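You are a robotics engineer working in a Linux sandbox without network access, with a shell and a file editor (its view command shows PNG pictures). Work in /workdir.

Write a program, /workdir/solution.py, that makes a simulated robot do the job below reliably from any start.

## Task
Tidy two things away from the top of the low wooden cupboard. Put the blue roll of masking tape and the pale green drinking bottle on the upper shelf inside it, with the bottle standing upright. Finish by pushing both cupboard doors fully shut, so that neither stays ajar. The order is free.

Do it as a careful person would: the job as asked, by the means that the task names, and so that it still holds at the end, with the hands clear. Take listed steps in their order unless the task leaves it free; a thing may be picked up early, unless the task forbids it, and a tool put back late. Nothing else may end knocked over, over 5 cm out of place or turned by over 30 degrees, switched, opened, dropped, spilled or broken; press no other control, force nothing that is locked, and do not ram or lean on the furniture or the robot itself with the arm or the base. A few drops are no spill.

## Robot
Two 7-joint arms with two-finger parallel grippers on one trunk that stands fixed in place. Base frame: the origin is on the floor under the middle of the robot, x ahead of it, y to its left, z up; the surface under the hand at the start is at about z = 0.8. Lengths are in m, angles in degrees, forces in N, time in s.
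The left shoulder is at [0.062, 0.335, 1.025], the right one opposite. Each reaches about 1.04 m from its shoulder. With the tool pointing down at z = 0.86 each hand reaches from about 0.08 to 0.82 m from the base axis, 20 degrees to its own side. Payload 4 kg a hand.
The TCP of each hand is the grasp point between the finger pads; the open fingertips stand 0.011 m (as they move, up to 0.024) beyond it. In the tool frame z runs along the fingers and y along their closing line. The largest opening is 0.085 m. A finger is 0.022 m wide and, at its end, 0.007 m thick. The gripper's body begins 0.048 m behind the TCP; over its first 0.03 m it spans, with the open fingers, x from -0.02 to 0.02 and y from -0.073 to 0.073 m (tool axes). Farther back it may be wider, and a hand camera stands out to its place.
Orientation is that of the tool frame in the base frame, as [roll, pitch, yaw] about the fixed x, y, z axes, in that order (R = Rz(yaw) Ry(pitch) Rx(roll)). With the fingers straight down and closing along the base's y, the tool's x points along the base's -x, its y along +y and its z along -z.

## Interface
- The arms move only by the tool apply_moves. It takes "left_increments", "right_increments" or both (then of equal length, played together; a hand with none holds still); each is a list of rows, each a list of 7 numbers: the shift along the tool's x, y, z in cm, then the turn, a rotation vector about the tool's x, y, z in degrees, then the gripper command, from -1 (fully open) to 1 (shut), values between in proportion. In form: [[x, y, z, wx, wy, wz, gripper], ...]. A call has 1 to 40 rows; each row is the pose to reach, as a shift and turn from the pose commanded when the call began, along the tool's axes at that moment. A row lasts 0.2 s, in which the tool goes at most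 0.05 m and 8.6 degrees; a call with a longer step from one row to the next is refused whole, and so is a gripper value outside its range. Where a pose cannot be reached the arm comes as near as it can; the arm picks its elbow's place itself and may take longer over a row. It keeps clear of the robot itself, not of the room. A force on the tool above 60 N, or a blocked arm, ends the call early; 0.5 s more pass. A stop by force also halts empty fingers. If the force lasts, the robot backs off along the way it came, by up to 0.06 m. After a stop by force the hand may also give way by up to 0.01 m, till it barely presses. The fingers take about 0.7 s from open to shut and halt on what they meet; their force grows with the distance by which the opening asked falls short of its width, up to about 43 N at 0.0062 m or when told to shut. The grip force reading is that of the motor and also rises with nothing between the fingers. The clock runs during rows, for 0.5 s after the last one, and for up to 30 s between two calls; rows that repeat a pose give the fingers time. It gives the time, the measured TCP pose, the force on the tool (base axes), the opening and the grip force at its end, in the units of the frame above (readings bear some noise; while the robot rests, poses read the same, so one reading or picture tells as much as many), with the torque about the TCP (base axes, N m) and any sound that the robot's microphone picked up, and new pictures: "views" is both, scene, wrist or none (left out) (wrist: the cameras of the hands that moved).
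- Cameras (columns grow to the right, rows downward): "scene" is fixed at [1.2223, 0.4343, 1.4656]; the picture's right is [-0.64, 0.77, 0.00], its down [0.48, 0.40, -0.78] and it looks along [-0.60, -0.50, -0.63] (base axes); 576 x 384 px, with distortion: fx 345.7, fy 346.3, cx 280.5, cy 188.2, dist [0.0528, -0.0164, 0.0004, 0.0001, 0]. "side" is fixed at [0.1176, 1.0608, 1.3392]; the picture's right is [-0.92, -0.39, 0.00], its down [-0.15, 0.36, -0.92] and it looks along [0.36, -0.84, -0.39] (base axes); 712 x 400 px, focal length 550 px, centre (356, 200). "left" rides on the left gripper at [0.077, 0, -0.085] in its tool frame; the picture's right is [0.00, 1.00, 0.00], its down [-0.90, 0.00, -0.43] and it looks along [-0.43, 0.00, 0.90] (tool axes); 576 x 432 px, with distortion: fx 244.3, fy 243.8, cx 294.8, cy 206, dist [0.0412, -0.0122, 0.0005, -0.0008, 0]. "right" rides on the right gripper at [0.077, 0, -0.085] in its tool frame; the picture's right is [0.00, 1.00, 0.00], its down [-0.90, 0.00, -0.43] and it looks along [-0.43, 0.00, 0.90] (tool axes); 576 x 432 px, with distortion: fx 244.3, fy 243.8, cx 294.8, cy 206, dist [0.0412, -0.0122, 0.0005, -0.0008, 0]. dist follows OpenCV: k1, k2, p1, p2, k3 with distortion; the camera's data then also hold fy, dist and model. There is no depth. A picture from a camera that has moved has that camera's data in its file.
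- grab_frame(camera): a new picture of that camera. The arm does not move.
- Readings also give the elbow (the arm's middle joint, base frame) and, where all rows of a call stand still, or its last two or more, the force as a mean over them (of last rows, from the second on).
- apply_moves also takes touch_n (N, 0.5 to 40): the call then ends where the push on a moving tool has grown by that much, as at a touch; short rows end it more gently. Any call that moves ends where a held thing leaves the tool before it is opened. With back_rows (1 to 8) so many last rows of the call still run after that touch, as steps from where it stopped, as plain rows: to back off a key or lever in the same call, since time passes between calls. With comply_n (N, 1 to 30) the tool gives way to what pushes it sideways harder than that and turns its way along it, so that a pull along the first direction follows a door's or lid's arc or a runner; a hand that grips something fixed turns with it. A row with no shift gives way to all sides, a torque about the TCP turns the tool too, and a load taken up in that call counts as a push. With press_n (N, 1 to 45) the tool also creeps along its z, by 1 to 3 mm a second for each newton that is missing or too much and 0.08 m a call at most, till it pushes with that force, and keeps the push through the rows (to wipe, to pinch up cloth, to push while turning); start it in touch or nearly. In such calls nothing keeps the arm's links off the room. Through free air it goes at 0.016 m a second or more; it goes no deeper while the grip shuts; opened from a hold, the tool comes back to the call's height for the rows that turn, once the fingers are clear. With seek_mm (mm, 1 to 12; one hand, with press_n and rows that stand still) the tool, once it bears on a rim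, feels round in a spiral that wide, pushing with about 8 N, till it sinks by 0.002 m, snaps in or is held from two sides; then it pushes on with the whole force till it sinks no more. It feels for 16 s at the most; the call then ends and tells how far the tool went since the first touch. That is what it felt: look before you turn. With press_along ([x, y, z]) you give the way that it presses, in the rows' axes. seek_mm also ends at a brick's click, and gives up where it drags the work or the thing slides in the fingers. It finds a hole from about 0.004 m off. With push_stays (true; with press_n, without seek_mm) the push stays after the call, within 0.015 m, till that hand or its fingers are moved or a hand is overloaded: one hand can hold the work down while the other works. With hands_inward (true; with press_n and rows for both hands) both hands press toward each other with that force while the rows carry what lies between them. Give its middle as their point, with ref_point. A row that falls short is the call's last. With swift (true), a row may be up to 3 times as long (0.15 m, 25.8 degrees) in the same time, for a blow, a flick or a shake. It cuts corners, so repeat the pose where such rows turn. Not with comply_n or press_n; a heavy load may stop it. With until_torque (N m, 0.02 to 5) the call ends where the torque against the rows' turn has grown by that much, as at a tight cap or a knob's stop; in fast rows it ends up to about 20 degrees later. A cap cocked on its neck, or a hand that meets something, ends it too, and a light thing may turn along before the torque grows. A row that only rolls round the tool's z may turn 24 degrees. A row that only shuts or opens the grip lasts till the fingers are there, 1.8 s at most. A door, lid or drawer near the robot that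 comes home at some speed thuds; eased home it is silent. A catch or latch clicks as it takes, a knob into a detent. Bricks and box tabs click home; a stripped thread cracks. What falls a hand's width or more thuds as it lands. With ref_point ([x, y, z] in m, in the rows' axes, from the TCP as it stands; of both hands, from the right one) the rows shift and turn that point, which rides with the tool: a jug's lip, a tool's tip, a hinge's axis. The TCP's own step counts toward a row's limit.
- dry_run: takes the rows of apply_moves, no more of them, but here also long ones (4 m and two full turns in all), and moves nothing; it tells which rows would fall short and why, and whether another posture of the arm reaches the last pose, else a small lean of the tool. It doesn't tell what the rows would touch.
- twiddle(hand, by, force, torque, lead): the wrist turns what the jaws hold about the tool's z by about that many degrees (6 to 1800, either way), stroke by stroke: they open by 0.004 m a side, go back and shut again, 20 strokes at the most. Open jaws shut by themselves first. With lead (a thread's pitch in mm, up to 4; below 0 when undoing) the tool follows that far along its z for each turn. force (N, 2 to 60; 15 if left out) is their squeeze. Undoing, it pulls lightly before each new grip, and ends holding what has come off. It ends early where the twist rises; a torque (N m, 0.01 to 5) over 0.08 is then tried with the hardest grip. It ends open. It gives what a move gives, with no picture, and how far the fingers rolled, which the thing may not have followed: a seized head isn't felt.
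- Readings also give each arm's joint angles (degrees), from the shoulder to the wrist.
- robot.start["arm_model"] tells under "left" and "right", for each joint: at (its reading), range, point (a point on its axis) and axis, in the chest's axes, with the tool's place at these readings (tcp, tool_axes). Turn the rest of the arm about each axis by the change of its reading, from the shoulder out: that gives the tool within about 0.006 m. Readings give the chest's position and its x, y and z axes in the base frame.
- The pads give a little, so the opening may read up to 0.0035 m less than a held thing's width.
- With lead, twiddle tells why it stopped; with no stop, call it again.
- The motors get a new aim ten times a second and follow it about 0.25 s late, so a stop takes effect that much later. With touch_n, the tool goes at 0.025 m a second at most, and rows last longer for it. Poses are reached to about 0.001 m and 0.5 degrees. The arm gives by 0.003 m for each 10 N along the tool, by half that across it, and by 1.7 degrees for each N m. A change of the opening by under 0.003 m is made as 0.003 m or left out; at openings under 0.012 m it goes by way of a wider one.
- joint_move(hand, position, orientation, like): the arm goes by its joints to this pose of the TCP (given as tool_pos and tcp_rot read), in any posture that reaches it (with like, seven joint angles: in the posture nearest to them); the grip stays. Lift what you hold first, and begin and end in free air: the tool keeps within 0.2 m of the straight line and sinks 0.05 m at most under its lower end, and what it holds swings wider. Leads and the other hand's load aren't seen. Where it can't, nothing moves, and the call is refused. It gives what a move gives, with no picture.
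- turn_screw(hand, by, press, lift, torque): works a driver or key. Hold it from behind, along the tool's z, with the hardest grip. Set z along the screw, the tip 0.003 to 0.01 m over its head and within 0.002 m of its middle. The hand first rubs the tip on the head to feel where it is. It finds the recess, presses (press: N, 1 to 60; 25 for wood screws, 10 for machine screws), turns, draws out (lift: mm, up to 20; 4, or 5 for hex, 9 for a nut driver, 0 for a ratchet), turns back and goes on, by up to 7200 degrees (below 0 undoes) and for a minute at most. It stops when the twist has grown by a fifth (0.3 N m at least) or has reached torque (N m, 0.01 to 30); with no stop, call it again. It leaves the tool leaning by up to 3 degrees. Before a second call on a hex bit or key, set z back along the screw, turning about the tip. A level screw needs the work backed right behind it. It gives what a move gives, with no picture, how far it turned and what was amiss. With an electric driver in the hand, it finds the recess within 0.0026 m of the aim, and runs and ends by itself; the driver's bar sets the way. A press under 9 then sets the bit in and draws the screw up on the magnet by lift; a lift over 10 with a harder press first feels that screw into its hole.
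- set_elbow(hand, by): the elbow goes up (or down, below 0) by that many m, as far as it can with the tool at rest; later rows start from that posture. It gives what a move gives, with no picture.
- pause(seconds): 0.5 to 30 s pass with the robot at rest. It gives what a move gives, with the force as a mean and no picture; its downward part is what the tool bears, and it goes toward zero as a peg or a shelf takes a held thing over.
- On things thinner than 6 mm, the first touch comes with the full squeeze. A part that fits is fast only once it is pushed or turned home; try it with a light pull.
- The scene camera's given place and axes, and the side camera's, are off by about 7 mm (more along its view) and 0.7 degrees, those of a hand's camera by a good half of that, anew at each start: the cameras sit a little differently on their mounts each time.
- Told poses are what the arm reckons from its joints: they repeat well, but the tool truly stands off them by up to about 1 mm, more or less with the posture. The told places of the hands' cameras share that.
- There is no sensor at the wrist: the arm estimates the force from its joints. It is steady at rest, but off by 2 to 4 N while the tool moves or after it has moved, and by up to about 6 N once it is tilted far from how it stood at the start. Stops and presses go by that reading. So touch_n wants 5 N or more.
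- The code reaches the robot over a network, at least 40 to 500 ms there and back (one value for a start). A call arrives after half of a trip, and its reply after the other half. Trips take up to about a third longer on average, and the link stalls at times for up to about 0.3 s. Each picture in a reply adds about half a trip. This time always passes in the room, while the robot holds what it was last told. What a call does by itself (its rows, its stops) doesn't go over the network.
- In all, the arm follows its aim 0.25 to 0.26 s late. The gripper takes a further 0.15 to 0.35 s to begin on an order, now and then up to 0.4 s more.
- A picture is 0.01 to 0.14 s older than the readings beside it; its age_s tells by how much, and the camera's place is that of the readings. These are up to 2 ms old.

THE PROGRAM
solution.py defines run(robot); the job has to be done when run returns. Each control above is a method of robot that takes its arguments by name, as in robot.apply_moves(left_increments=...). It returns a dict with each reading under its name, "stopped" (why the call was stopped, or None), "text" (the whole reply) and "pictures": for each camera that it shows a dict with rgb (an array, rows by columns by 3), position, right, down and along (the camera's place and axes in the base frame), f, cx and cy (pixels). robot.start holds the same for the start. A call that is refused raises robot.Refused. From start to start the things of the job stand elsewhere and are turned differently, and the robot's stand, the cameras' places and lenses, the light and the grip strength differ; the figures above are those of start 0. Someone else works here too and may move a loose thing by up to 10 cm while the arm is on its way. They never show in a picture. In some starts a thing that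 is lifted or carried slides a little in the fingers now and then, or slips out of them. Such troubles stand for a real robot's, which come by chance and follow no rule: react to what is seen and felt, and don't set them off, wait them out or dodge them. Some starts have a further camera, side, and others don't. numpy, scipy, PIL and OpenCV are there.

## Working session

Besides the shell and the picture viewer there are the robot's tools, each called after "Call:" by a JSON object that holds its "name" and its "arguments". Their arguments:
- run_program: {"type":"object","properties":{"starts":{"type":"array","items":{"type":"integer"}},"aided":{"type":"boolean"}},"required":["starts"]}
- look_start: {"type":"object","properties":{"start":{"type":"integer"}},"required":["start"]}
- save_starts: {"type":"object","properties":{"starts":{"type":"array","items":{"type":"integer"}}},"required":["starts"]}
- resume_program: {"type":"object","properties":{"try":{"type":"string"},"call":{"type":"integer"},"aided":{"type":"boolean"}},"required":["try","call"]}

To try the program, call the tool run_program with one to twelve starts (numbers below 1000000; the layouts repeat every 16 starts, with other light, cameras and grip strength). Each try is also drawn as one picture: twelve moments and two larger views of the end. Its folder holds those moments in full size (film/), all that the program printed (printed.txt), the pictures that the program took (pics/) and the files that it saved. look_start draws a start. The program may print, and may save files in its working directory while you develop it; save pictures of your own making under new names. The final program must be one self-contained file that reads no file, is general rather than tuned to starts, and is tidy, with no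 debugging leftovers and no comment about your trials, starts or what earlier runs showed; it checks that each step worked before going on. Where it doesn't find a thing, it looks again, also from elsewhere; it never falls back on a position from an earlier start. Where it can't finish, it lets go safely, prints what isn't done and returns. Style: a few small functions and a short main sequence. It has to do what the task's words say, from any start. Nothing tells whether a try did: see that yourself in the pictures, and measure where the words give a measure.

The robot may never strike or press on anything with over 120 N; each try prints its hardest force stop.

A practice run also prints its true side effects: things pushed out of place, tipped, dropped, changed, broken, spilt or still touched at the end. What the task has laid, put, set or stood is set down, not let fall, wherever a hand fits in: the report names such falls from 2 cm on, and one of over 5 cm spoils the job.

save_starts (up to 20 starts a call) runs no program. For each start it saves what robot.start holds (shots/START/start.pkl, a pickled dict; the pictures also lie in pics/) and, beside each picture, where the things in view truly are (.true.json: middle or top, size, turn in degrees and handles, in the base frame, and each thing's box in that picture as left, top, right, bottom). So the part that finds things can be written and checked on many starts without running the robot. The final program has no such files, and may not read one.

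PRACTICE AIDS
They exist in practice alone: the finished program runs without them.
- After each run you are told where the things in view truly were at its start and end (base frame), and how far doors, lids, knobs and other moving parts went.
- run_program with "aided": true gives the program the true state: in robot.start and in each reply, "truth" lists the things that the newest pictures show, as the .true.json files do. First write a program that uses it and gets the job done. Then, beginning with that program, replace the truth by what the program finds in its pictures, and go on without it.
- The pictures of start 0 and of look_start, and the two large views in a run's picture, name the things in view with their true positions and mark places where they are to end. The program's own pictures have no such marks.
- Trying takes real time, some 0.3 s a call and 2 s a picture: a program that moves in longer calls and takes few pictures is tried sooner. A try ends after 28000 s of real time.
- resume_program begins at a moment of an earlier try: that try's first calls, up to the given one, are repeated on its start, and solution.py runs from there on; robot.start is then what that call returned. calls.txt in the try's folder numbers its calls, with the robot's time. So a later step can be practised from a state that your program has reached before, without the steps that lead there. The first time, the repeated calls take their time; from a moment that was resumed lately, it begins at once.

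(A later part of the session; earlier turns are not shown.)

View /workdir/pics/a.png

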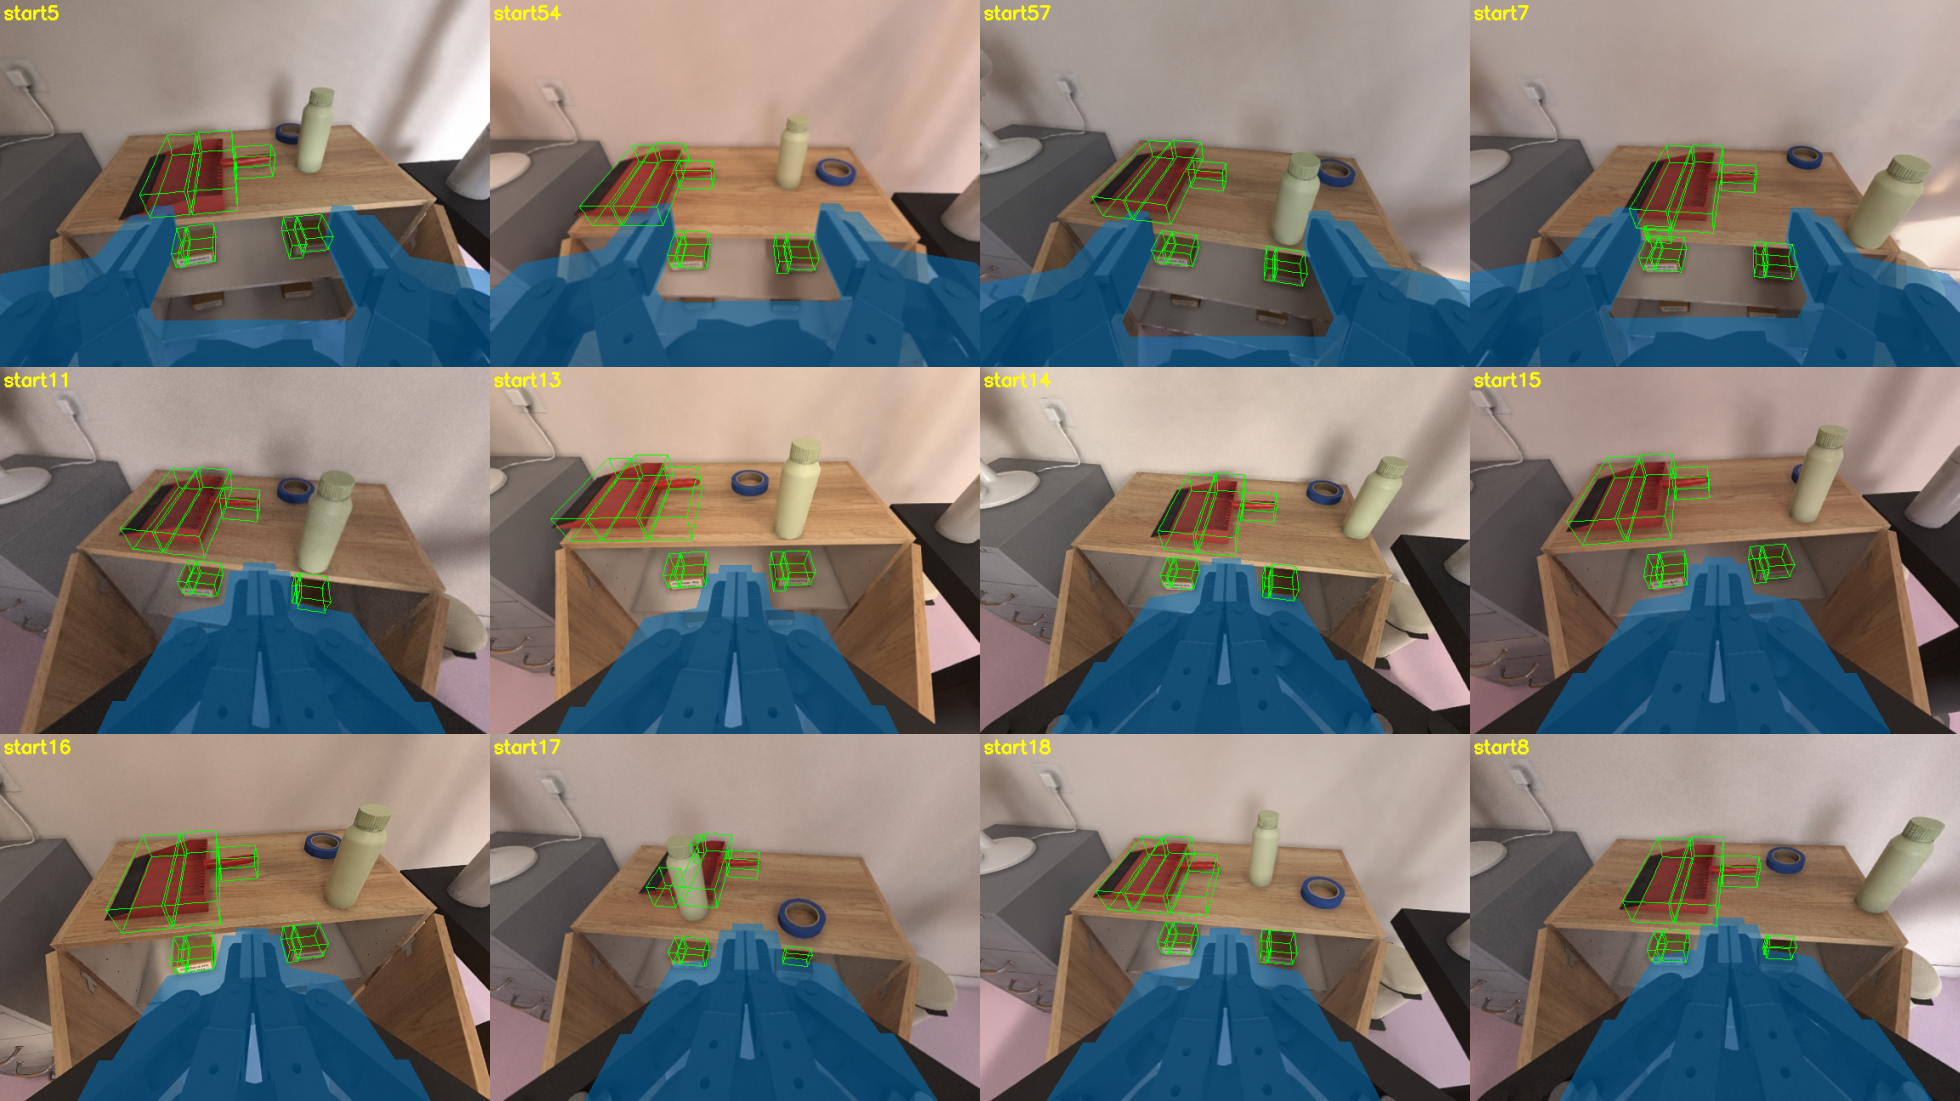

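```bash
cd /workdir && ls && wc -l src/* dev/* && cat src/a_head.py src/b_things.py
```

```text
dev
pics
runs
shots
solution.py
src
start0
   93 src/a_head.py
   76 src/b_things.py
  223 src/c_plan.py
  166 src/d_see.py
  111 src/e_job.py
  170 src/f_probe.py
   16 dev/base.py
   39 dev/kin.py
    8 dev/mont.py
    1 dev/probe.sh
   12 dev/snaps.py
   19 dev/t1.py
   34 dev/t10.py
    8 dev/t11.py
    7 dev/t12.py
   15 dev/t2.py
   10 dev/t3.py
   18 dev/t4.py
   26 dev/t5.py
   30 dev/t6.py
   50 dev/t7.py
   36 dev/t8.py
   25 dev/t9.py
   14 dev/v1.py
   13 dev/v2.py
   15 dev/v3.py
   16 dev/v4.py
   29 dev/v5.py
    9 dev/v6.py
   21 dev/v7.py
   30 dev/v8.py
   44 dev/viz.py
 1384 total
"""Put the bottle and the tape on the cupboard's upper shelf, then push both doors shut.

Poses are 4x4 matrices in the base frame; lengths are in m and angles in degrees, but postures in
radians. The cupboard's own frame has its origin on the floor midway between the hinges, x toward
the left door, y out of the front and z up.
"""
from dataclasses import dataclass, field
from functools import partial
from itertools import product

import cv2
import numpy as np
from numpy.linalg import inv, norm
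from scipy.ndimage import map_coordinates
from scipy.spatial.transform import Rotation

HANDS = ("left", "right")
DOORS = {"right": -1, "left": 1}
WIDEST = 0.085

# The cupboard's measures, in its own frame.
HALF_WIDTH, FRONT, BACK, TOP, BOARD = 0.4, -0.019, -0.419, 0.8, 0.018
SHELF, SHELF_FRONT = 0.449, -0.035
DOOR_WIDTH, DOOR_FOOT = 0.397, 0.083


class Trouble(Exception):
    """A step did not work."""


# ---------------------------------------------------------------- geometry

def placed(position, rotation):
    pose = np.tile(np.eye(4), np.shape(position)[:-1] + (1, 1))
    pose[..., :3, :3], pose[..., :3, 3] = rotation.as_matrix(), position
    return pose


def frame(x=0.0, y=0.0, z=0.0, yaw=0.0, pitch=0.0):
    """A pose, or a stack of them where the arguments are arrays."""
    values = np.stack(np.broadcast_arrays(x, y, z, yaw, pitch), -1)
    return placed(values[..., :3], Rotation.from_euler("ZY", values[..., 3:], degrees=True))


def tool(x, y, z, yaw, pitch):
    """The tool at a point, heading along yaw and pitch degrees below level, its camera on top."""
    return frame(x, y, z, yaw, pitch) @ np.array([[0, 0, 1, 0], [0, -1, 0, 0], [1, 0, 0, 0], [0, 0, 0, 1]])


def apply(pose, points):
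    return np.asarray(points) @ np.swapaxes(pose[..., :3, :3], -1, -2) + pose[..., None, :3, 3]


def grid(*axes):
    return np.stack(np.meshgrid(*axes, indexing="ij"), -1).reshape(-1, len(axes))


def turn_between(a, b):
    """The rotation vector, in the outer frame, that takes a's axes to b's."""
    return Rotation.from_matrix(b[..., :3, :3] @ np.swapaxes(a[..., :3, :3], -1, -2)).as_rotvec()


def straight(a, b, step, turn):
    """Evenly spaced poses after a, up to b; a and b may be stacks of poses."""
    shift, spin = b[..., :3, 3] - a[..., :3, 3], turn_between(a, b)
    count = int(max(norm(shift, axis=-1).max() / step, np.degrees(norm(spin, axis=-1).max()) / turn)) + 1
    poses = np.repeat(a[None], count, 0)
    for pose, part in zip(poses, np.arange(1, count + 1) / count):
        pose[..., :3, 3] += part * shift
        pose[..., :3, :3] = Rotation.from_rotvec(part * spin).as_matrix() @ a[..., :3, :3]
    return poses


def box(pose, corner, opposite):
    """An obstacle between two corners in a frame: the map into its own axes, and its half sizes."""
    return inv(pose @ frame(*np.add(corner, opposite) / 2)), np.abs(np.subtract(corner, opposite)) / 2


def clearance(centres, radii, boxes):
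    """For each set of spheres, the smallest gap to any of the boxes (below 0 where they overlap)."""
    points = np.concatenate([centres, np.ones_like(centres[..., :1])], -1).swapaxes(1, 2).astype(np.float32, "C")
    nearest = np.inf
    for into, half in boxes:
        beyond = np.abs(np.float32(into[..., :3, :]) @ points).swapaxes(0, 1).copy() - np.float32(half[:, None, None])
        outside = np.sqrt(np.square(np.maximum(beyond, 0)).sum(0))
        nearest = np.minimum(nearest, outside + np.minimum(beyond.max(0), 0))
    return (nearest - radii).min(1)


def door_frame(side, angle):
    """On the hinge: x runs along the door to its free edge, and -side * y out of its outer face."""
    return frame(side * (HALF_WIDTH - 0.0015), 0, 0, 90 + side * (90 - angle))


# ---------------------------------------------------------------- the things and the room

@dataclass(frozen=True, eq=False)
class Thing:
    """A round thing. Its frame has its origin in the middle of its foot and z along its axis."""
    name: str
    outline: tuple      # (height, radius) from the foot up
    grip_width: float   # what lies between the shut fingers
    opening: float      # of the fingers round it
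    grip_point: tuple   # the TCP: ahead of the axis, to its side, above the foot
    pitches: tuple      # range of the tool's slope
    stand_off: tuple    # where the hand comes from: back, up
    depths: tuple       # range of its places on the shelf

    @property
    def radius(self):
        return max(radius for _, radius in self.outline)

    @property
    def height(self):
        return self.outline[-1][0]

    def box(self, pose):
        return box(pose, (-self.radius, -self.radius, 0), (self.radius, self.radius, self.height))

    def spheres(self):
        """Spheres (x, y, z, radius) that cover it."""
        if self.height > self.radius:
            return np.array([(0, 0, z, self.radius) for z in np.linspace(0.03, self.height - 0.03, 5)])
        ring = self.radius - self.height / 2
        return np.array([(ring * np.cos(a), ring * np.sin(a), self.height / 2, 0.6 * self.height)
                         for a in np.radians(range(0, 360, 45))])


BOTTLE = Thing("bottle", ((0, 0.033), (0.004, 0.035), (0.155, 0.035), (0.176, 0.025), (0.201, 0.025)),
               0.07, WIDEST, (-0.004, 0, 0.127), (12, 24), (0.14, 0.03), (-0.27, -0.215))
TAPE = Thing("tape", ((0, 0.056), (0.025, 0.056)),
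             0.02, 0.044, (-0.009, 0.045, 0.029), (45, 60), (0.05, 0.09), (-0.15, -0.11))


@dataclass
class Room:
    """What has been seen so far."""
    cupboard: np.ndarray
    doors: dict = field(default_factory=dict)    # side: angle
    things: dict = field(default_factory=dict)   # thing: pose
    clutter: list = field(default_factory=list)  # boxes round whatever else is on the top and the shelf

    def door_boxes(self, side, angle):
        hinge = self.cupboard @ door_frame(side, angle)
        return [box(hinge, (0, 0, 0), (DOOR_WIDTH, side * BOARD, TOP)),
                box(hinge, (0.345, 0, 0.58), (0.361, -side * 0.045, 0.755))]

    def carcass_boxes(self):
        return [box(self.cupboard, (-HALF_WIDTH, BACK, TOP - BOARD), (HALF_WIDTH, FRONT, TOP)),
                box(self.cupboard, (-HALF_WIDTH, BACK, 0), (HALF_WIDTH, SHELF_FRONT, SHELF))] + [
                box(self.cupboard, (side * (HALF_WIDTH - BOARD), BACK, 0), (side * HALF_WIDTH, FRONT, TOP))
                for side in DOORS.values()]

    def boxes(self, but=None):
        """All that the arm keeps off, but for one thing or one door."""
        boxes = [box(self.cupboard, (-3, -2, 0), (3, BACK - 0.005, 3)),  # the wall
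                 box(self.cupboard, (0.54, -1, 0), (2, 0.1, 1.4)),       # the furniture beside
                 box(self.cupboard, (-0.5, 0.69, 0), (2, 2, 0.9))]       # the furniture opposite
        boxes += self.carcass_boxes() + self.clutter
        boxes += [thing.box(pose) for thing, pose in self.things.items() if thing is not but]
        for side, angle in self.doors.items():
            boxes += self.door_boxes(side, angle) if side != but else []
        return boxes


# The robot's own platform, mast and two arm bases.
TRUNK = [box(np.eye(4), (-0.13, -0.46, 0), (0.15, 0.46, 0.745)), box(np.eye(4), (-0.12, -0.06, 0), (0, 0.06, 2)),
         box(np.eye(4), (0.01, 0.28, 0), (0.11, 0.38, 1.07)), box(np.eye(4), (0.01, -0.28, 0), (0.11, -0.38, 1.07))]
```

```bash
cd /workdir && cat src/c_plan.py
```

```text
# ---------------------------------------------------------------- the arms and their routes

AMPLE = 0.04  # a gap that needs no widening


def fingertip(opening):
    """How far the fingers' ends stand beyond the TCP."""
    return 0.024 - 0.013 * (opening / WIDEST) ** 2


def hand_spheres(opening, fingers=True):
    """Spheres (x, y, z, radius) that cover the gripper and its cameras, in the tool's frame."""
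    spheres = [(0, 0, z, 0.043) for z in (-0.11, -0.15, -0.19, -0.23)]
    spheres += [(0, 0, -0.07, 0.028), (0.082, 0, -0.092, 0.024), (-0.042, 0, -0.1, 0.026)]
    for side in (-1, 1):
        spheres += [(0.058, side * 0.025, -0.145, 0.027), (0, side * 0.048, -0.07, 0.027),
                    (0, side * (0.016 + 0.46 * opening), -0.045, 0.022)]
        if fingers:
            spheres += [(0, side * (opening / 2 + 0.003), fingertip(opening) - back, 0.012) for back in (0.01, 0.032)]
    return np.array(spheres)


def with_load(spheres, thing, in_hand):
    """The hand's spheres and those of a thing that it holds, for a stack of ways to hold it."""
    own = thing.spheres()
    both = np.tile(np.vstack([spheres, own]), (len(in_hand), 1, 1))
    both[:, len(spheres):, :3] = apply(in_hand, own[:, :3])
    return both


class Arm:
    """One arm's kinematics, for many postures at once."""

    # Spheres on the links: from joint, to joint, share of the way, radius with some to spare.
    LINKS = ([(1, 3, part, 0.065) for part in (0.45, 0.62, 0.8)] + [(3, 3, 0, 0.08)]
             + [(3, 5, part, 0.058) for part in (0.2, 0.4, 0.6, 0.8)] + [(5, 5, 0, 0.065)])

    def __init__(self, start, hand):
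        model = start["arm_model"][hand]
        chest = placed(start["chest position"], Rotation.from_matrix(np.transpose(start["chest axes"])))
        self.tcp = chest @ placed(model["tcp"], Rotation.from_matrix(np.transpose(model["tool_axes"])))
        self.points = apply(chest, model["point"])
        self.at, self.limits = np.radians(model["at"]), np.radians(model["range"]).T
        self.axes = np.array(model["axis"]) @ chest[:3, :3].T
        self.axes /= norm(self.axes, axis=1, keepdims=True)
        self.twists = np.zeros((7, 4, 4))
        self.twists[:, :3, :3] = np.cross(np.eye(3), self.axes[:, None])
        self.twists[:, :3, 3] = np.cross(self.points, self.axes)

    def forward(self, q):
        """The tool's poses, and the joints' points and axes."""
        link, points, axes = np.eye(4)[None], [], []
        for point, axis, twist, angle in zip(self.points, self.axes, self.twists, (q - self.at).T[..., None, None]):
            link = link @ (np.eye(4) + np.sin(angle) * twist + (1 - np.cos(angle)) * (twist @ twist))
            points.append(link[:, :3, :3] @ point + link[:, :3, 3])
            axes.append(link[:, :3, :3] @ axis)
        return link @ self.tcp, np.stack(points, 1), np.stack(axes, 1)

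    def toward(self, q, goals, damping=1e-4):
        """The least joint motion toward the goals, which is how the robot follows its rows."""
        pose, points, axes = self.forward(q)
        error = np.hstack([goals[:, :3, 3] - pose[:, :3, 3], turn_between(pose, goals)])
        jacobian = np.concatenate([np.cross(axes, pose[:, None, :3, 3] - points), axes], 2)
        gram = np.swapaxes(jacobian, 1, 2) @ jacobian + damping * np.eye(6)
        step = (jacobian @ np.linalg.solve(gram, error[..., None]))[..., 0]
        return step * np.minimum(1, 0.6 / (norm(step, axis=1, keepdims=True) + 1e-9))

    def reach(self, q, goals):
        """Postures at the goals, found from the seeds q; some may not get there."""
        for _ in range(14):
            q = q + self.toward(q, goals, 1e-3)
            q = np.clip((q + np.pi) % (2 * np.pi) - np.pi, *self.limits)
        return q

    def spheres(self, q, on_tool):
        pose, points, _ = self.forward(q)
        links = np.stack([points[:, a] + part * (points[:, b] - points[:, a]) for a, b, part, _ in self.LINKS], 1)
        radii = on_tool[0, :, 3] if on_tool.ndim == 3 else on_tool[:, 3]
        return np.hstack([links, apply(pose, on_tool[..., :3])]), np.r_[[link[3] for link in self.LINKS], radii]

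    def slack(self, q):
        """The joints' room to their ends, counted as a gap: 2 mm for each degree beyond 8."""
        return 0.002 * (np.degrees(np.minimum(q - self.limits[0], self.limits[1] - q).min(1)) - 8)

    def margins(self, q, legs):
        """The least gap on each leg, when the legs are played one after the other from the postures q."""
        margins = np.full((len(legs), len(q)), AMPLE)
        for least, leg in zip(margins, legs):
            for goals in straight(self.forward(q)[0], leg.goal, 0.045, 12):
                step = self.toward(q, goals)
                rest = self.toward(q + step, goals)
                q = q + step + rest
                smooth = 0.2 * np.minimum(0.6 - norm(step, axis=1), 0.3 - 3 * norm(rest, axis=1))
                gap = clearance(*self.spheres(q, leg.on_tool), leg.boxes)
                least[:] = np.minimum.reduce([least, smooth, gap, self.slack(q)])
        return margins.T


@dataclass
class Leg:
    """A straight move of a stack of routes: where it ends, and what must not meet on the way."""
    goal: np.ndarray
    on_tool: np.ndarray
    boxes: list


def best_route(arm, now, choices, legs_of, rng):
    """Evolve a route's free choices (name: range) and its first posture toward wide gaps.

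    Gives the least gap, the posture and the choices made.
    """
    seeds = np.radians([[-90, 0, -60, 40, -150, -100, -150], [90, 70, 60, 120, 150, 100, 150]])
    low, high = np.hstack([seeds, np.array(list(choices.values())).T])
    genes = rng.uniform(low, high, (900, len(low)))
    for spread in np.geomspace(0.15, 0.01, 22):
        legs = legs_of(**dict(zip(choices, genes[:, 7:].T)))
        genes[:, :7] = q = arm.reach(genes[:, :7], legs[0].goal)
        miss = norm(arm.forward(q)[0] - legs[0].goal, axis=(1, 2))
        good = miss <= max(0.002, miss.min())
        genes, q, miss = genes[good], q[good], miss[good]
        margins = arm.margins(q, legs_of(**dict(zip(choices, genes[:, 7:].T)))) - miss[:, None]
        cost = norm(AMPLE - margins, 4, axis=1) + 0.001 * norm(q - now, axis=1)
        order = np.argsort(cost)[:30]
        best, least = genes[order[0]], margins[order[0]].min()
        parents = genes[rng.choice(order, 200)]
        children = parents + spread * (high - low) * rng.normal(size=parents.shape)
        children[:, 7:] = np.clip(children[:, 7:], low[7:], high[7:])
        genes = np.vstack([genes[order], children])
    return least, best[:7], dict(zip(choices, best[7:]))


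def joint_path(arm, start, goal, on_tool, boxes, rng):
    """Postures from start to goal that keep clear: the direct way, or a short one that first draws the arm up."""
    count, parts = 400, np.linspace(0, 1, 10)[1:, None, None]
    boldness = np.linspace(0, 1, count)[:, None]
    corners = [np.tile(start, (count, 1))]
    for share in (1 / 3, 2 / 3):
        via = start + (goal - start) * np.clip(share + boldness * rng.normal(0, 0.4, (count, 7)), 0, 1)
        via[:, 1::2] *= 1 - boldness * rng.uniform(0, 1, (count, 3))
        corners.append(np.clip(via + boldness * rng.normal(0, 0.2, (count, 7)), *(arm.limits + [[0.1], [-0.1]])))
    corners.append(np.tile(goal, (count, 1)))
    paths = np.vstack([corners[0][None]] + [a + parts * (b - a) for a, b in zip(corners, corners[1:])])
    gaps = np.array([clearance(*arm.spheres(q, on_tool), boxes) for q in paths])
    length = np.abs(np.diff(paths, axis=0)).max(2).sum(0)
    best = np.argmin(norm(np.maximum(1.5 * AMPLE - gaps, 0), 4, axis=0) + 0.01 * length)
    if gaps[:, best].min() < min(0.005, gaps[0, best] - 0.002, gaps[-1, best] - 0.002):
        raise Trouble("there is no clear way for the arm")
    return [corner[best] for corner in corners[1:]]


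def grip_pose(thing, pitch, side):
    """The tool's pose in the frame of the thing that it holds."""
    ahead, aside, up = thing.grip_point
    return tool(ahead, np.sign(side) * aside, up, 0, pitch)


CARRY_HEIGHT, HOVER = TOP + 0.09, 0.04


def shelving_choices(thing):
    return dict(pitch=thing.pitches, side=(-1, 1), pick_yaw=(-180, 60),
                high_x=(-0.15, 0.2), high_y=(0.05, 0.16), high_yaw=(-150, -10),
                low_x=(-0.15, 0.2), low_y=(0.05, 0.16), low_yaw=(-150, -20),
                x=(-0.08, 0.08), y=thing.depths, yaw=(-150, -20))


def shelving_poses(room, thing, pitch, side, pick_yaw, high_x, high_y, high_yaw, low_x, low_y, low_yaw, x, y, yaw):
    """The tool's stations from the thing on the top to its place on the shelf, and that place."""
    grip, (back, up) = grip_pose(thing, pitch, side), thing.stand_off
    foot = (inv(room.cupboard) @ room.things[thing])[:3, 3]
    source, place = frame(*foot, pick_yaw), frame(x, y, SHELF, yaw)
    stations = dict(above=source @ frame(-back - 0.03, 0, up + 0.12), ready=source @ frame(-back, 0, up),
                    near=source @ frame(-0.5 * back, 0, 0.5 * up), grasp=source,
                    lifted=frame(*foot[:2], CARRY_HEIGHT, pick_yaw),
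                    high=frame(high_x, high_y, CARRY_HEIGHT, high_yaw),
                    low=frame(low_x, low_y, SHELF + HOVER, low_yaw),
                    hover=place @ frame(z=HOVER), down=place, clear=place @ frame(-0.6 * back, 0, 0.6 * up))
    return {name: room.cupboard @ pose @ grip for name, pose in stations.items()}, room.cupboard @ place


def shelving_legs(room, thing, own, **choices):
    at, place = shelving_poses(room, thing, **choices)
    bare, opened = hand_spheres(thing.opening, fingers=False), hand_spheres(thing.opening)
    loaded = with_load(hand_spheres(thing.grip_width), thing, inv(at["down"]) @ place)
    others = own + room.boxes(but=thing)
    after = others + [thing.box(place)]
    return [Leg(at["above"], opened, own + room.boxes()), Leg(at["ready"], opened, own + room.boxes()),
            Leg(at["grasp"], bare, others),
            Leg(at["lifted"], bare, others), Leg(at["high"], loaded, others), Leg(at["low"], loaded, others),
            Leg(at["hover"], loaded, others), Leg(at["down"], bare, others),
            Leg(at["down"], loaded, room.clutter + [t.box(p) for t, p in room.things.items() if t is not thing]),
            Leg(at["clear"], bare, others), Leg(at["low"], opened, after), Leg(at["high"], opened, others)]


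PUSH_CHOICES = dict(radius=(0.22, 0.375), height=(0.7, 0.782), pitch=(10, 70),
                    first_yaw=(-140, 40), last_yaw=(-150, -30))
FINGERTIP = 0.019  # from the TCP to the middle of the shut fingers' ends


def push_pose(room, side, angle, gap, radius, height, pitch, first_yaw, last_yaw):
    """The shut fingertips this far off the outer face of a door that stands at this angle."""
    tip = (door_frame(side, angle) @ frame(radius, -side * (gap + 0.009), height))[..., :3, 3]
    yaw = last_yaw + (first_yaw - last_yaw) * angle / max(room.doors[side], 45)
    return room.cupboard @ tool(*tip.T, yaw, pitch) @ frame(z=-FINGERTIP)


def push_poses(room, side, **choices):
    """The tool's stations for shutting a door: three to get behind it, those on its arc, one to leave."""
    start = room.doors[side]
    behind = push_pose(room, side, start, 0.035, **choices)
    arc = {angle: push_pose(room, side, angle, 0, **choices) for angle in np.linspace(start, 0, int(start / 5) + 2)}
    return frame(z=0.1) @ behind @ frame(z=-0.04), behind, arc, push_pose(room, side, 0, 0.09, **choices)


def push_legs(room, side, own, **choices):
    above, behind, arc, clear = push_poses(room, side, **choices)
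    bare, shut = hand_spheres(0, fingers=False), hand_spheres(0)
    others = own + room.boxes(but=side)
    return ([Leg(goal, shut, own + room.boxes()) for goal in (above, behind)]
            + [Leg(goal, bare, others + room.door_boxes(side, angle)) for angle, goal in arc.items()]
            + [Leg(clear, bare, others + room.door_boxes(side, 0))])
```

```bash
cd /workdir && cat src/d_see.py
```

```text
# ---------------------------------------------------------------- seeing

# Hues, as weights on the logarithms of red, green and blue; their steps don't change with the light.
WOODEN, GREEN, BLUE, RED, DARK = (0.5, 0.5, -1), (-1, 2, -1), (-0.3, 0, 0.3), (1, -1, 0), (-0.1, -0.1, -0.1)
FULL_STEP = 0.15


class View:
    """A picture and its camera."""

    def __init__(self, picture, shift=0):
        self.logs = np.log(cv2.GaussianBlur(np.float32(picture["rgb"]), (0, 0), 0.8) + 8)
        self.eye = np.array(picture["position"]) + shift
        self.axes = np.array([picture["right"], picture["down"], picture["along"]])
        self.focal = np.array([picture["f"], picture.get("fy", picture["f"])])
        self.centre = np.array([picture["cx"], picture["cy"]])
        self.dist = picture.get("dist", np.zeros(5))

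    def pixels(self, points):
        x, y, z = self.axes @ (points - self.eye).T
        x, y = np.array([x, y]) / np.maximum(z, np.hypot(x, y) / 1.8)
        (k1, k2, p1, p2, k3), r2 = self.dist, x * x + y * y
        bulge = 1 + r2 * (k1 + r2 * (k2 + r2 * k3)) + 2 * (p1 * y + p2 * x)
        return np.column_stack([x * bulge + p2 * r2, y * bulge + p1 * r2]) * self.focal + self.centre

    def hue(self, weights, points):
        """The hue where the points show; nan for those that are hidden or outside the picture."""
        return map_coordinates(self.logs @ np.float32(weights), self.pixels(points).T[::-1], order=1, cval=np.nan)

    def hide_fingers(self, pose, opening):
        half, tip = opening / 2, fingertip(opening) + 0.001
        parts = (grid((-0.012, 0.012), (half - 0.001, half + 0.009), (tip, tip - 0.04)),
                 grid([0.012], (half, half + 0.016), (tip - 0.008, tip - 0.045)),
                 [(0.021, half + 0.03, tip - 0.048), (0.021, half, tip - 0.04), (0.02, 0.035 + half, -0.066),
                  (0.02, 0, -0.075), (0.02, half, -0.04)],
                 grid([0.022], (0, 0.035), (-0.05, -0.075)))
        for part, side in product(parts, (-1, 1)):
            corners = self.pixels(apply(pose, np.multiply(part, (1, side, 1))))
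            cv2.fillConvexPoly(self.logs, cv2.convexHull(np.int32(corners.round())), (np.nan,) * 3)


class Solid:
    """A body of one hue, given by its edges: for each, its middle and the normals of its two faces."""

    def __init__(self, hue, *parts):
        self.hue = hue
        self.points, *normals = np.hstack(parts)
        self.normals = np.array(normals)

    def match(self, view, poses, reach):
        """For each pose, how well the outline lies on a step in hue, from -1 to 1."""
        eyes = apply(inv(poses), [view.eye])[:, 0]
        facing = eyes @ self.normals.swapaxes(1, 2) - (self.normals * self.points).sum(2)[:, None]
        which, edge = np.nonzero(facing[0] * facing[1] < 0)
        out = (np.abs(facing[::-1, which, edge, None]) * self.normals[:, edge]).sum(0)
        out *= (np.maximum(reach, 2 * norm(eyes, axis=1) / view.focal[0])[which] / norm(out, axis=1))[:, None]
        ends = apply(poses[which], self.points[edge, None] + out[:, None] * [[-1], [1]])
        inner, outer = view.hue(self.hue, ends.reshape(-1, 3)).reshape(-1, 2).T
        steps = np.tanh((inner - outer) / FULL_STEP)
        counts = np.bincount(which, np.where(np.isnan(steps), 0.3, 1), len(poses))
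        return np.bincount(which, np.nan_to_num(steps), len(poses)) / np.maximum(counts, 1)


def edges(ring, outline):
    """The edges of a body whose cross section is a ring of points, scaled at each (height, scale)."""
    middle, levels = np.mean(ring, 0), [(outline[0][0], 0), *outline, (outline[-1][0], 0)]
    mesh = np.array([[(*(middle + (point - middle) * scale), z) for point in ring] for z, scale in levels])
    onward = np.roll(mesh, -1, 1)
    faces = np.cross(onward[1:] - mesh[:-1], mesh[1:] - onward[:-1])
    faces /= norm(faces, axis=2, keepdims=True)
    rims = [(mesh + onward)[1:-1] / 2, faces[:-1], faces[1:]]
    seams = [(mesh[:-1] + mesh[1:]) / 2, faces, np.roll(faces, 1, 1)]
    both = np.hstack([rims, seams]).reshape(3, -1, 3)
    return both[:, norm(both[1] - both[2], axis=1) > 0.01]


def box_edges(corner, opposite, spacing, layers=1):
    (x0, y0, z0), (x1, y1, z1) = np.sort([corner, opposite], 0)
    corners = np.array([(x0, y0), (x1, y0), (x1, y1), (x0, y1), (x0, y0)])
    ring = np.vstack([np.linspace(a, b, int(norm(b - a) / spacing) + 1, endpoint=False)
                      for a, b in zip(corners, corners[1:])])
    return edges(ring, [(z, 1) for z in np.linspace(z0, z1, layers + 1)])


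def round_edges(thing):
    heights, radii = np.transpose(thing.outline)
    levels, angles = np.union1d(heights, np.arange(0.02, thing.height - 0.05, 0.015)), np.radians(range(0, 360, 15))
    return edges(np.column_stack([np.cos(angles), np.sin(angles)]), list(zip(levels, np.interp(levels, heights, radii))))


SOLIDS = {BOTTLE: Solid(GREEN, round_edges(BOTTLE)), TAPE: Solid(BLUE, round_edges(TAPE))}
DEGREES_PER_M = 150  # a turn that moves a far corner about as much as a shift does


def fit(views, solid, pose_of, ranges, step, finest=0.0004):
    """The values whose pose matches best, and that match; ranges hold (low, high, units per m)."""
    units = np.array(ranges)[:, 2]
    values = grid(*(np.arange(low, high + step * unit, step * unit) for low, high, unit in ranges))
    while True:
        scores = np.hstack([sum(solid.match(view, pose_of(*part.T), step) for view in views)
                            for part in np.array_split(values, len(values) // 2000 + 1)])
        best = values[np.argsort(-scores)[:20]]
        if step < finest:
            return best[0], scores.max()
        step /= 2
        values = best[:, None] + step * units * grid(*[(-1, 0, 1)] * len(units))
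        values = np.unique(values.reshape(-1, len(units)).round(6), axis=0)


def camera_error(picture, pose):
    """How far a hand's camera sits off its told place, in the tool's axes, as its open pads show."""
    tip = fingertip(WIDEST)
    pads = Solid(DARK, *(box_edges((-0.011, side * WIDEST / 2, tip - 0.0375),
                                   (0.011, side * (WIDEST / 2 + 0.0005), tip), 0.002, 10) for side in (-1, 1)))
    return fit([View(picture)], pads, lambda x, y, z: pose @ frame(-x, -y, -z),
               [(-0.018, 0.018, 1), (-0.012, 0.012, 1), (-0.024, 0.024, 1)], 0.002, 0.0002)


def find_cupboard(views):
    """The cupboard's rough pose, wherever it stands before the robot; its front is on the robot's side."""
    half = (FRONT - BACK) / 2
    top = Solid(WOODEN, box_edges((-HALF_WIDTH, -half, TOP - BOARD), (HALF_WIDTH, half, TOP), 0.09))
    (x, y, yaw), score = fit(views, top, lambda x, y, yaw: frame(x, y, 0, yaw),
                             [(0.3, 1.1, 1), (-0.8, 0.8, 1), (0, 175, DEGREES_PER_M)], 0.04, 0.006)
    poses = frame(x, y, 0, yaw + np.array([0, 180])) @ frame(y=half - FRONT)
    return poses[np.argmax(inv(poses)[:, 1, 3])], score


def refine_cupboard(views, rough):
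    top = Solid(WOODEN, box_edges((-HALF_WIDTH, BACK, TOP - BOARD), (HALF_WIDTH, FRONT, TOP), 0.015))
    (x, y, yaw), score = fit(views, top, lambda x, y, yaw: rough @ frame(x, y, 0, yaw),
                             [(-0.06, 0.06, 1), (-0.06, 0.06, 1), (-8, 8, DEGREES_PER_M)], 0.012)
    return rough @ frame(x, y, 0, yaw), score / len(views)


def door_angle(view, cupboard, side):
    """The angle at which a door's outline shows best; a shut door has none against the cupboard."""
    door = Solid(WOODEN, box_edges((0, 0, DOOR_FOOT), (DOOR_WIDTH, side * BOARD, TOP - 0.002), 0.01))
    (angle,), score = fit([view], door, lambda angle: cupboard @ door_frame(side, angle),
                          [(0, 110, DEGREES_PER_M)], 0.008)
    return angle, score


def find_thing(view, cupboard, thing, level):
    """Where the thing stands upright at this level of the cupboard, and how well it matches."""
    (x, y), score = fit([view], SOLIDS[thing], lambda x, y: cupboard @ frame(x, y, level),
                        [(-HALF_WIDTH, HALF_WIDTH, 1), (BACK, FRONT, 1)], 0.01)
    return cupboard @ frame(x, y, level), score


def find_clutter(view, cupboard, hue, excess, level, height, low, high):
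    """Boxes, strip by strip, round what stands out in hue from a surface between two corners."""
    xs, ys = (np.arange(a, b, 0.005) for a, b in zip(low, high))
    hues = view.hue(hue, apply(cupboard, grid(xs, ys, [level + 0.6 * height]))).reshape(len(xs), len(ys))
    marked = cv2.morphologyEx(np.uint8(hues > np.nanmedian(hues) + excess), cv2.MORPH_OPEN, np.ones((3, 3)))
    count, labels = cv2.connectedComponents(marked)
    boxes = []
    for label in range(1, count):
        rows, columns = np.nonzero(labels == label)
        if len(rows) > 60:
            for strip in np.array_split(np.column_stack([xs[rows], ys[columns]]), 1)[:1]:
                parts = (strip[:, 0] - strip[0, 0]) // 0.1
                boxes += [box(cupboard, (*strip[parts == k].min(0), level), (*strip[parts == k].max(0), level + height))
                          for k in np.unique(parts)]
    return boxes
```

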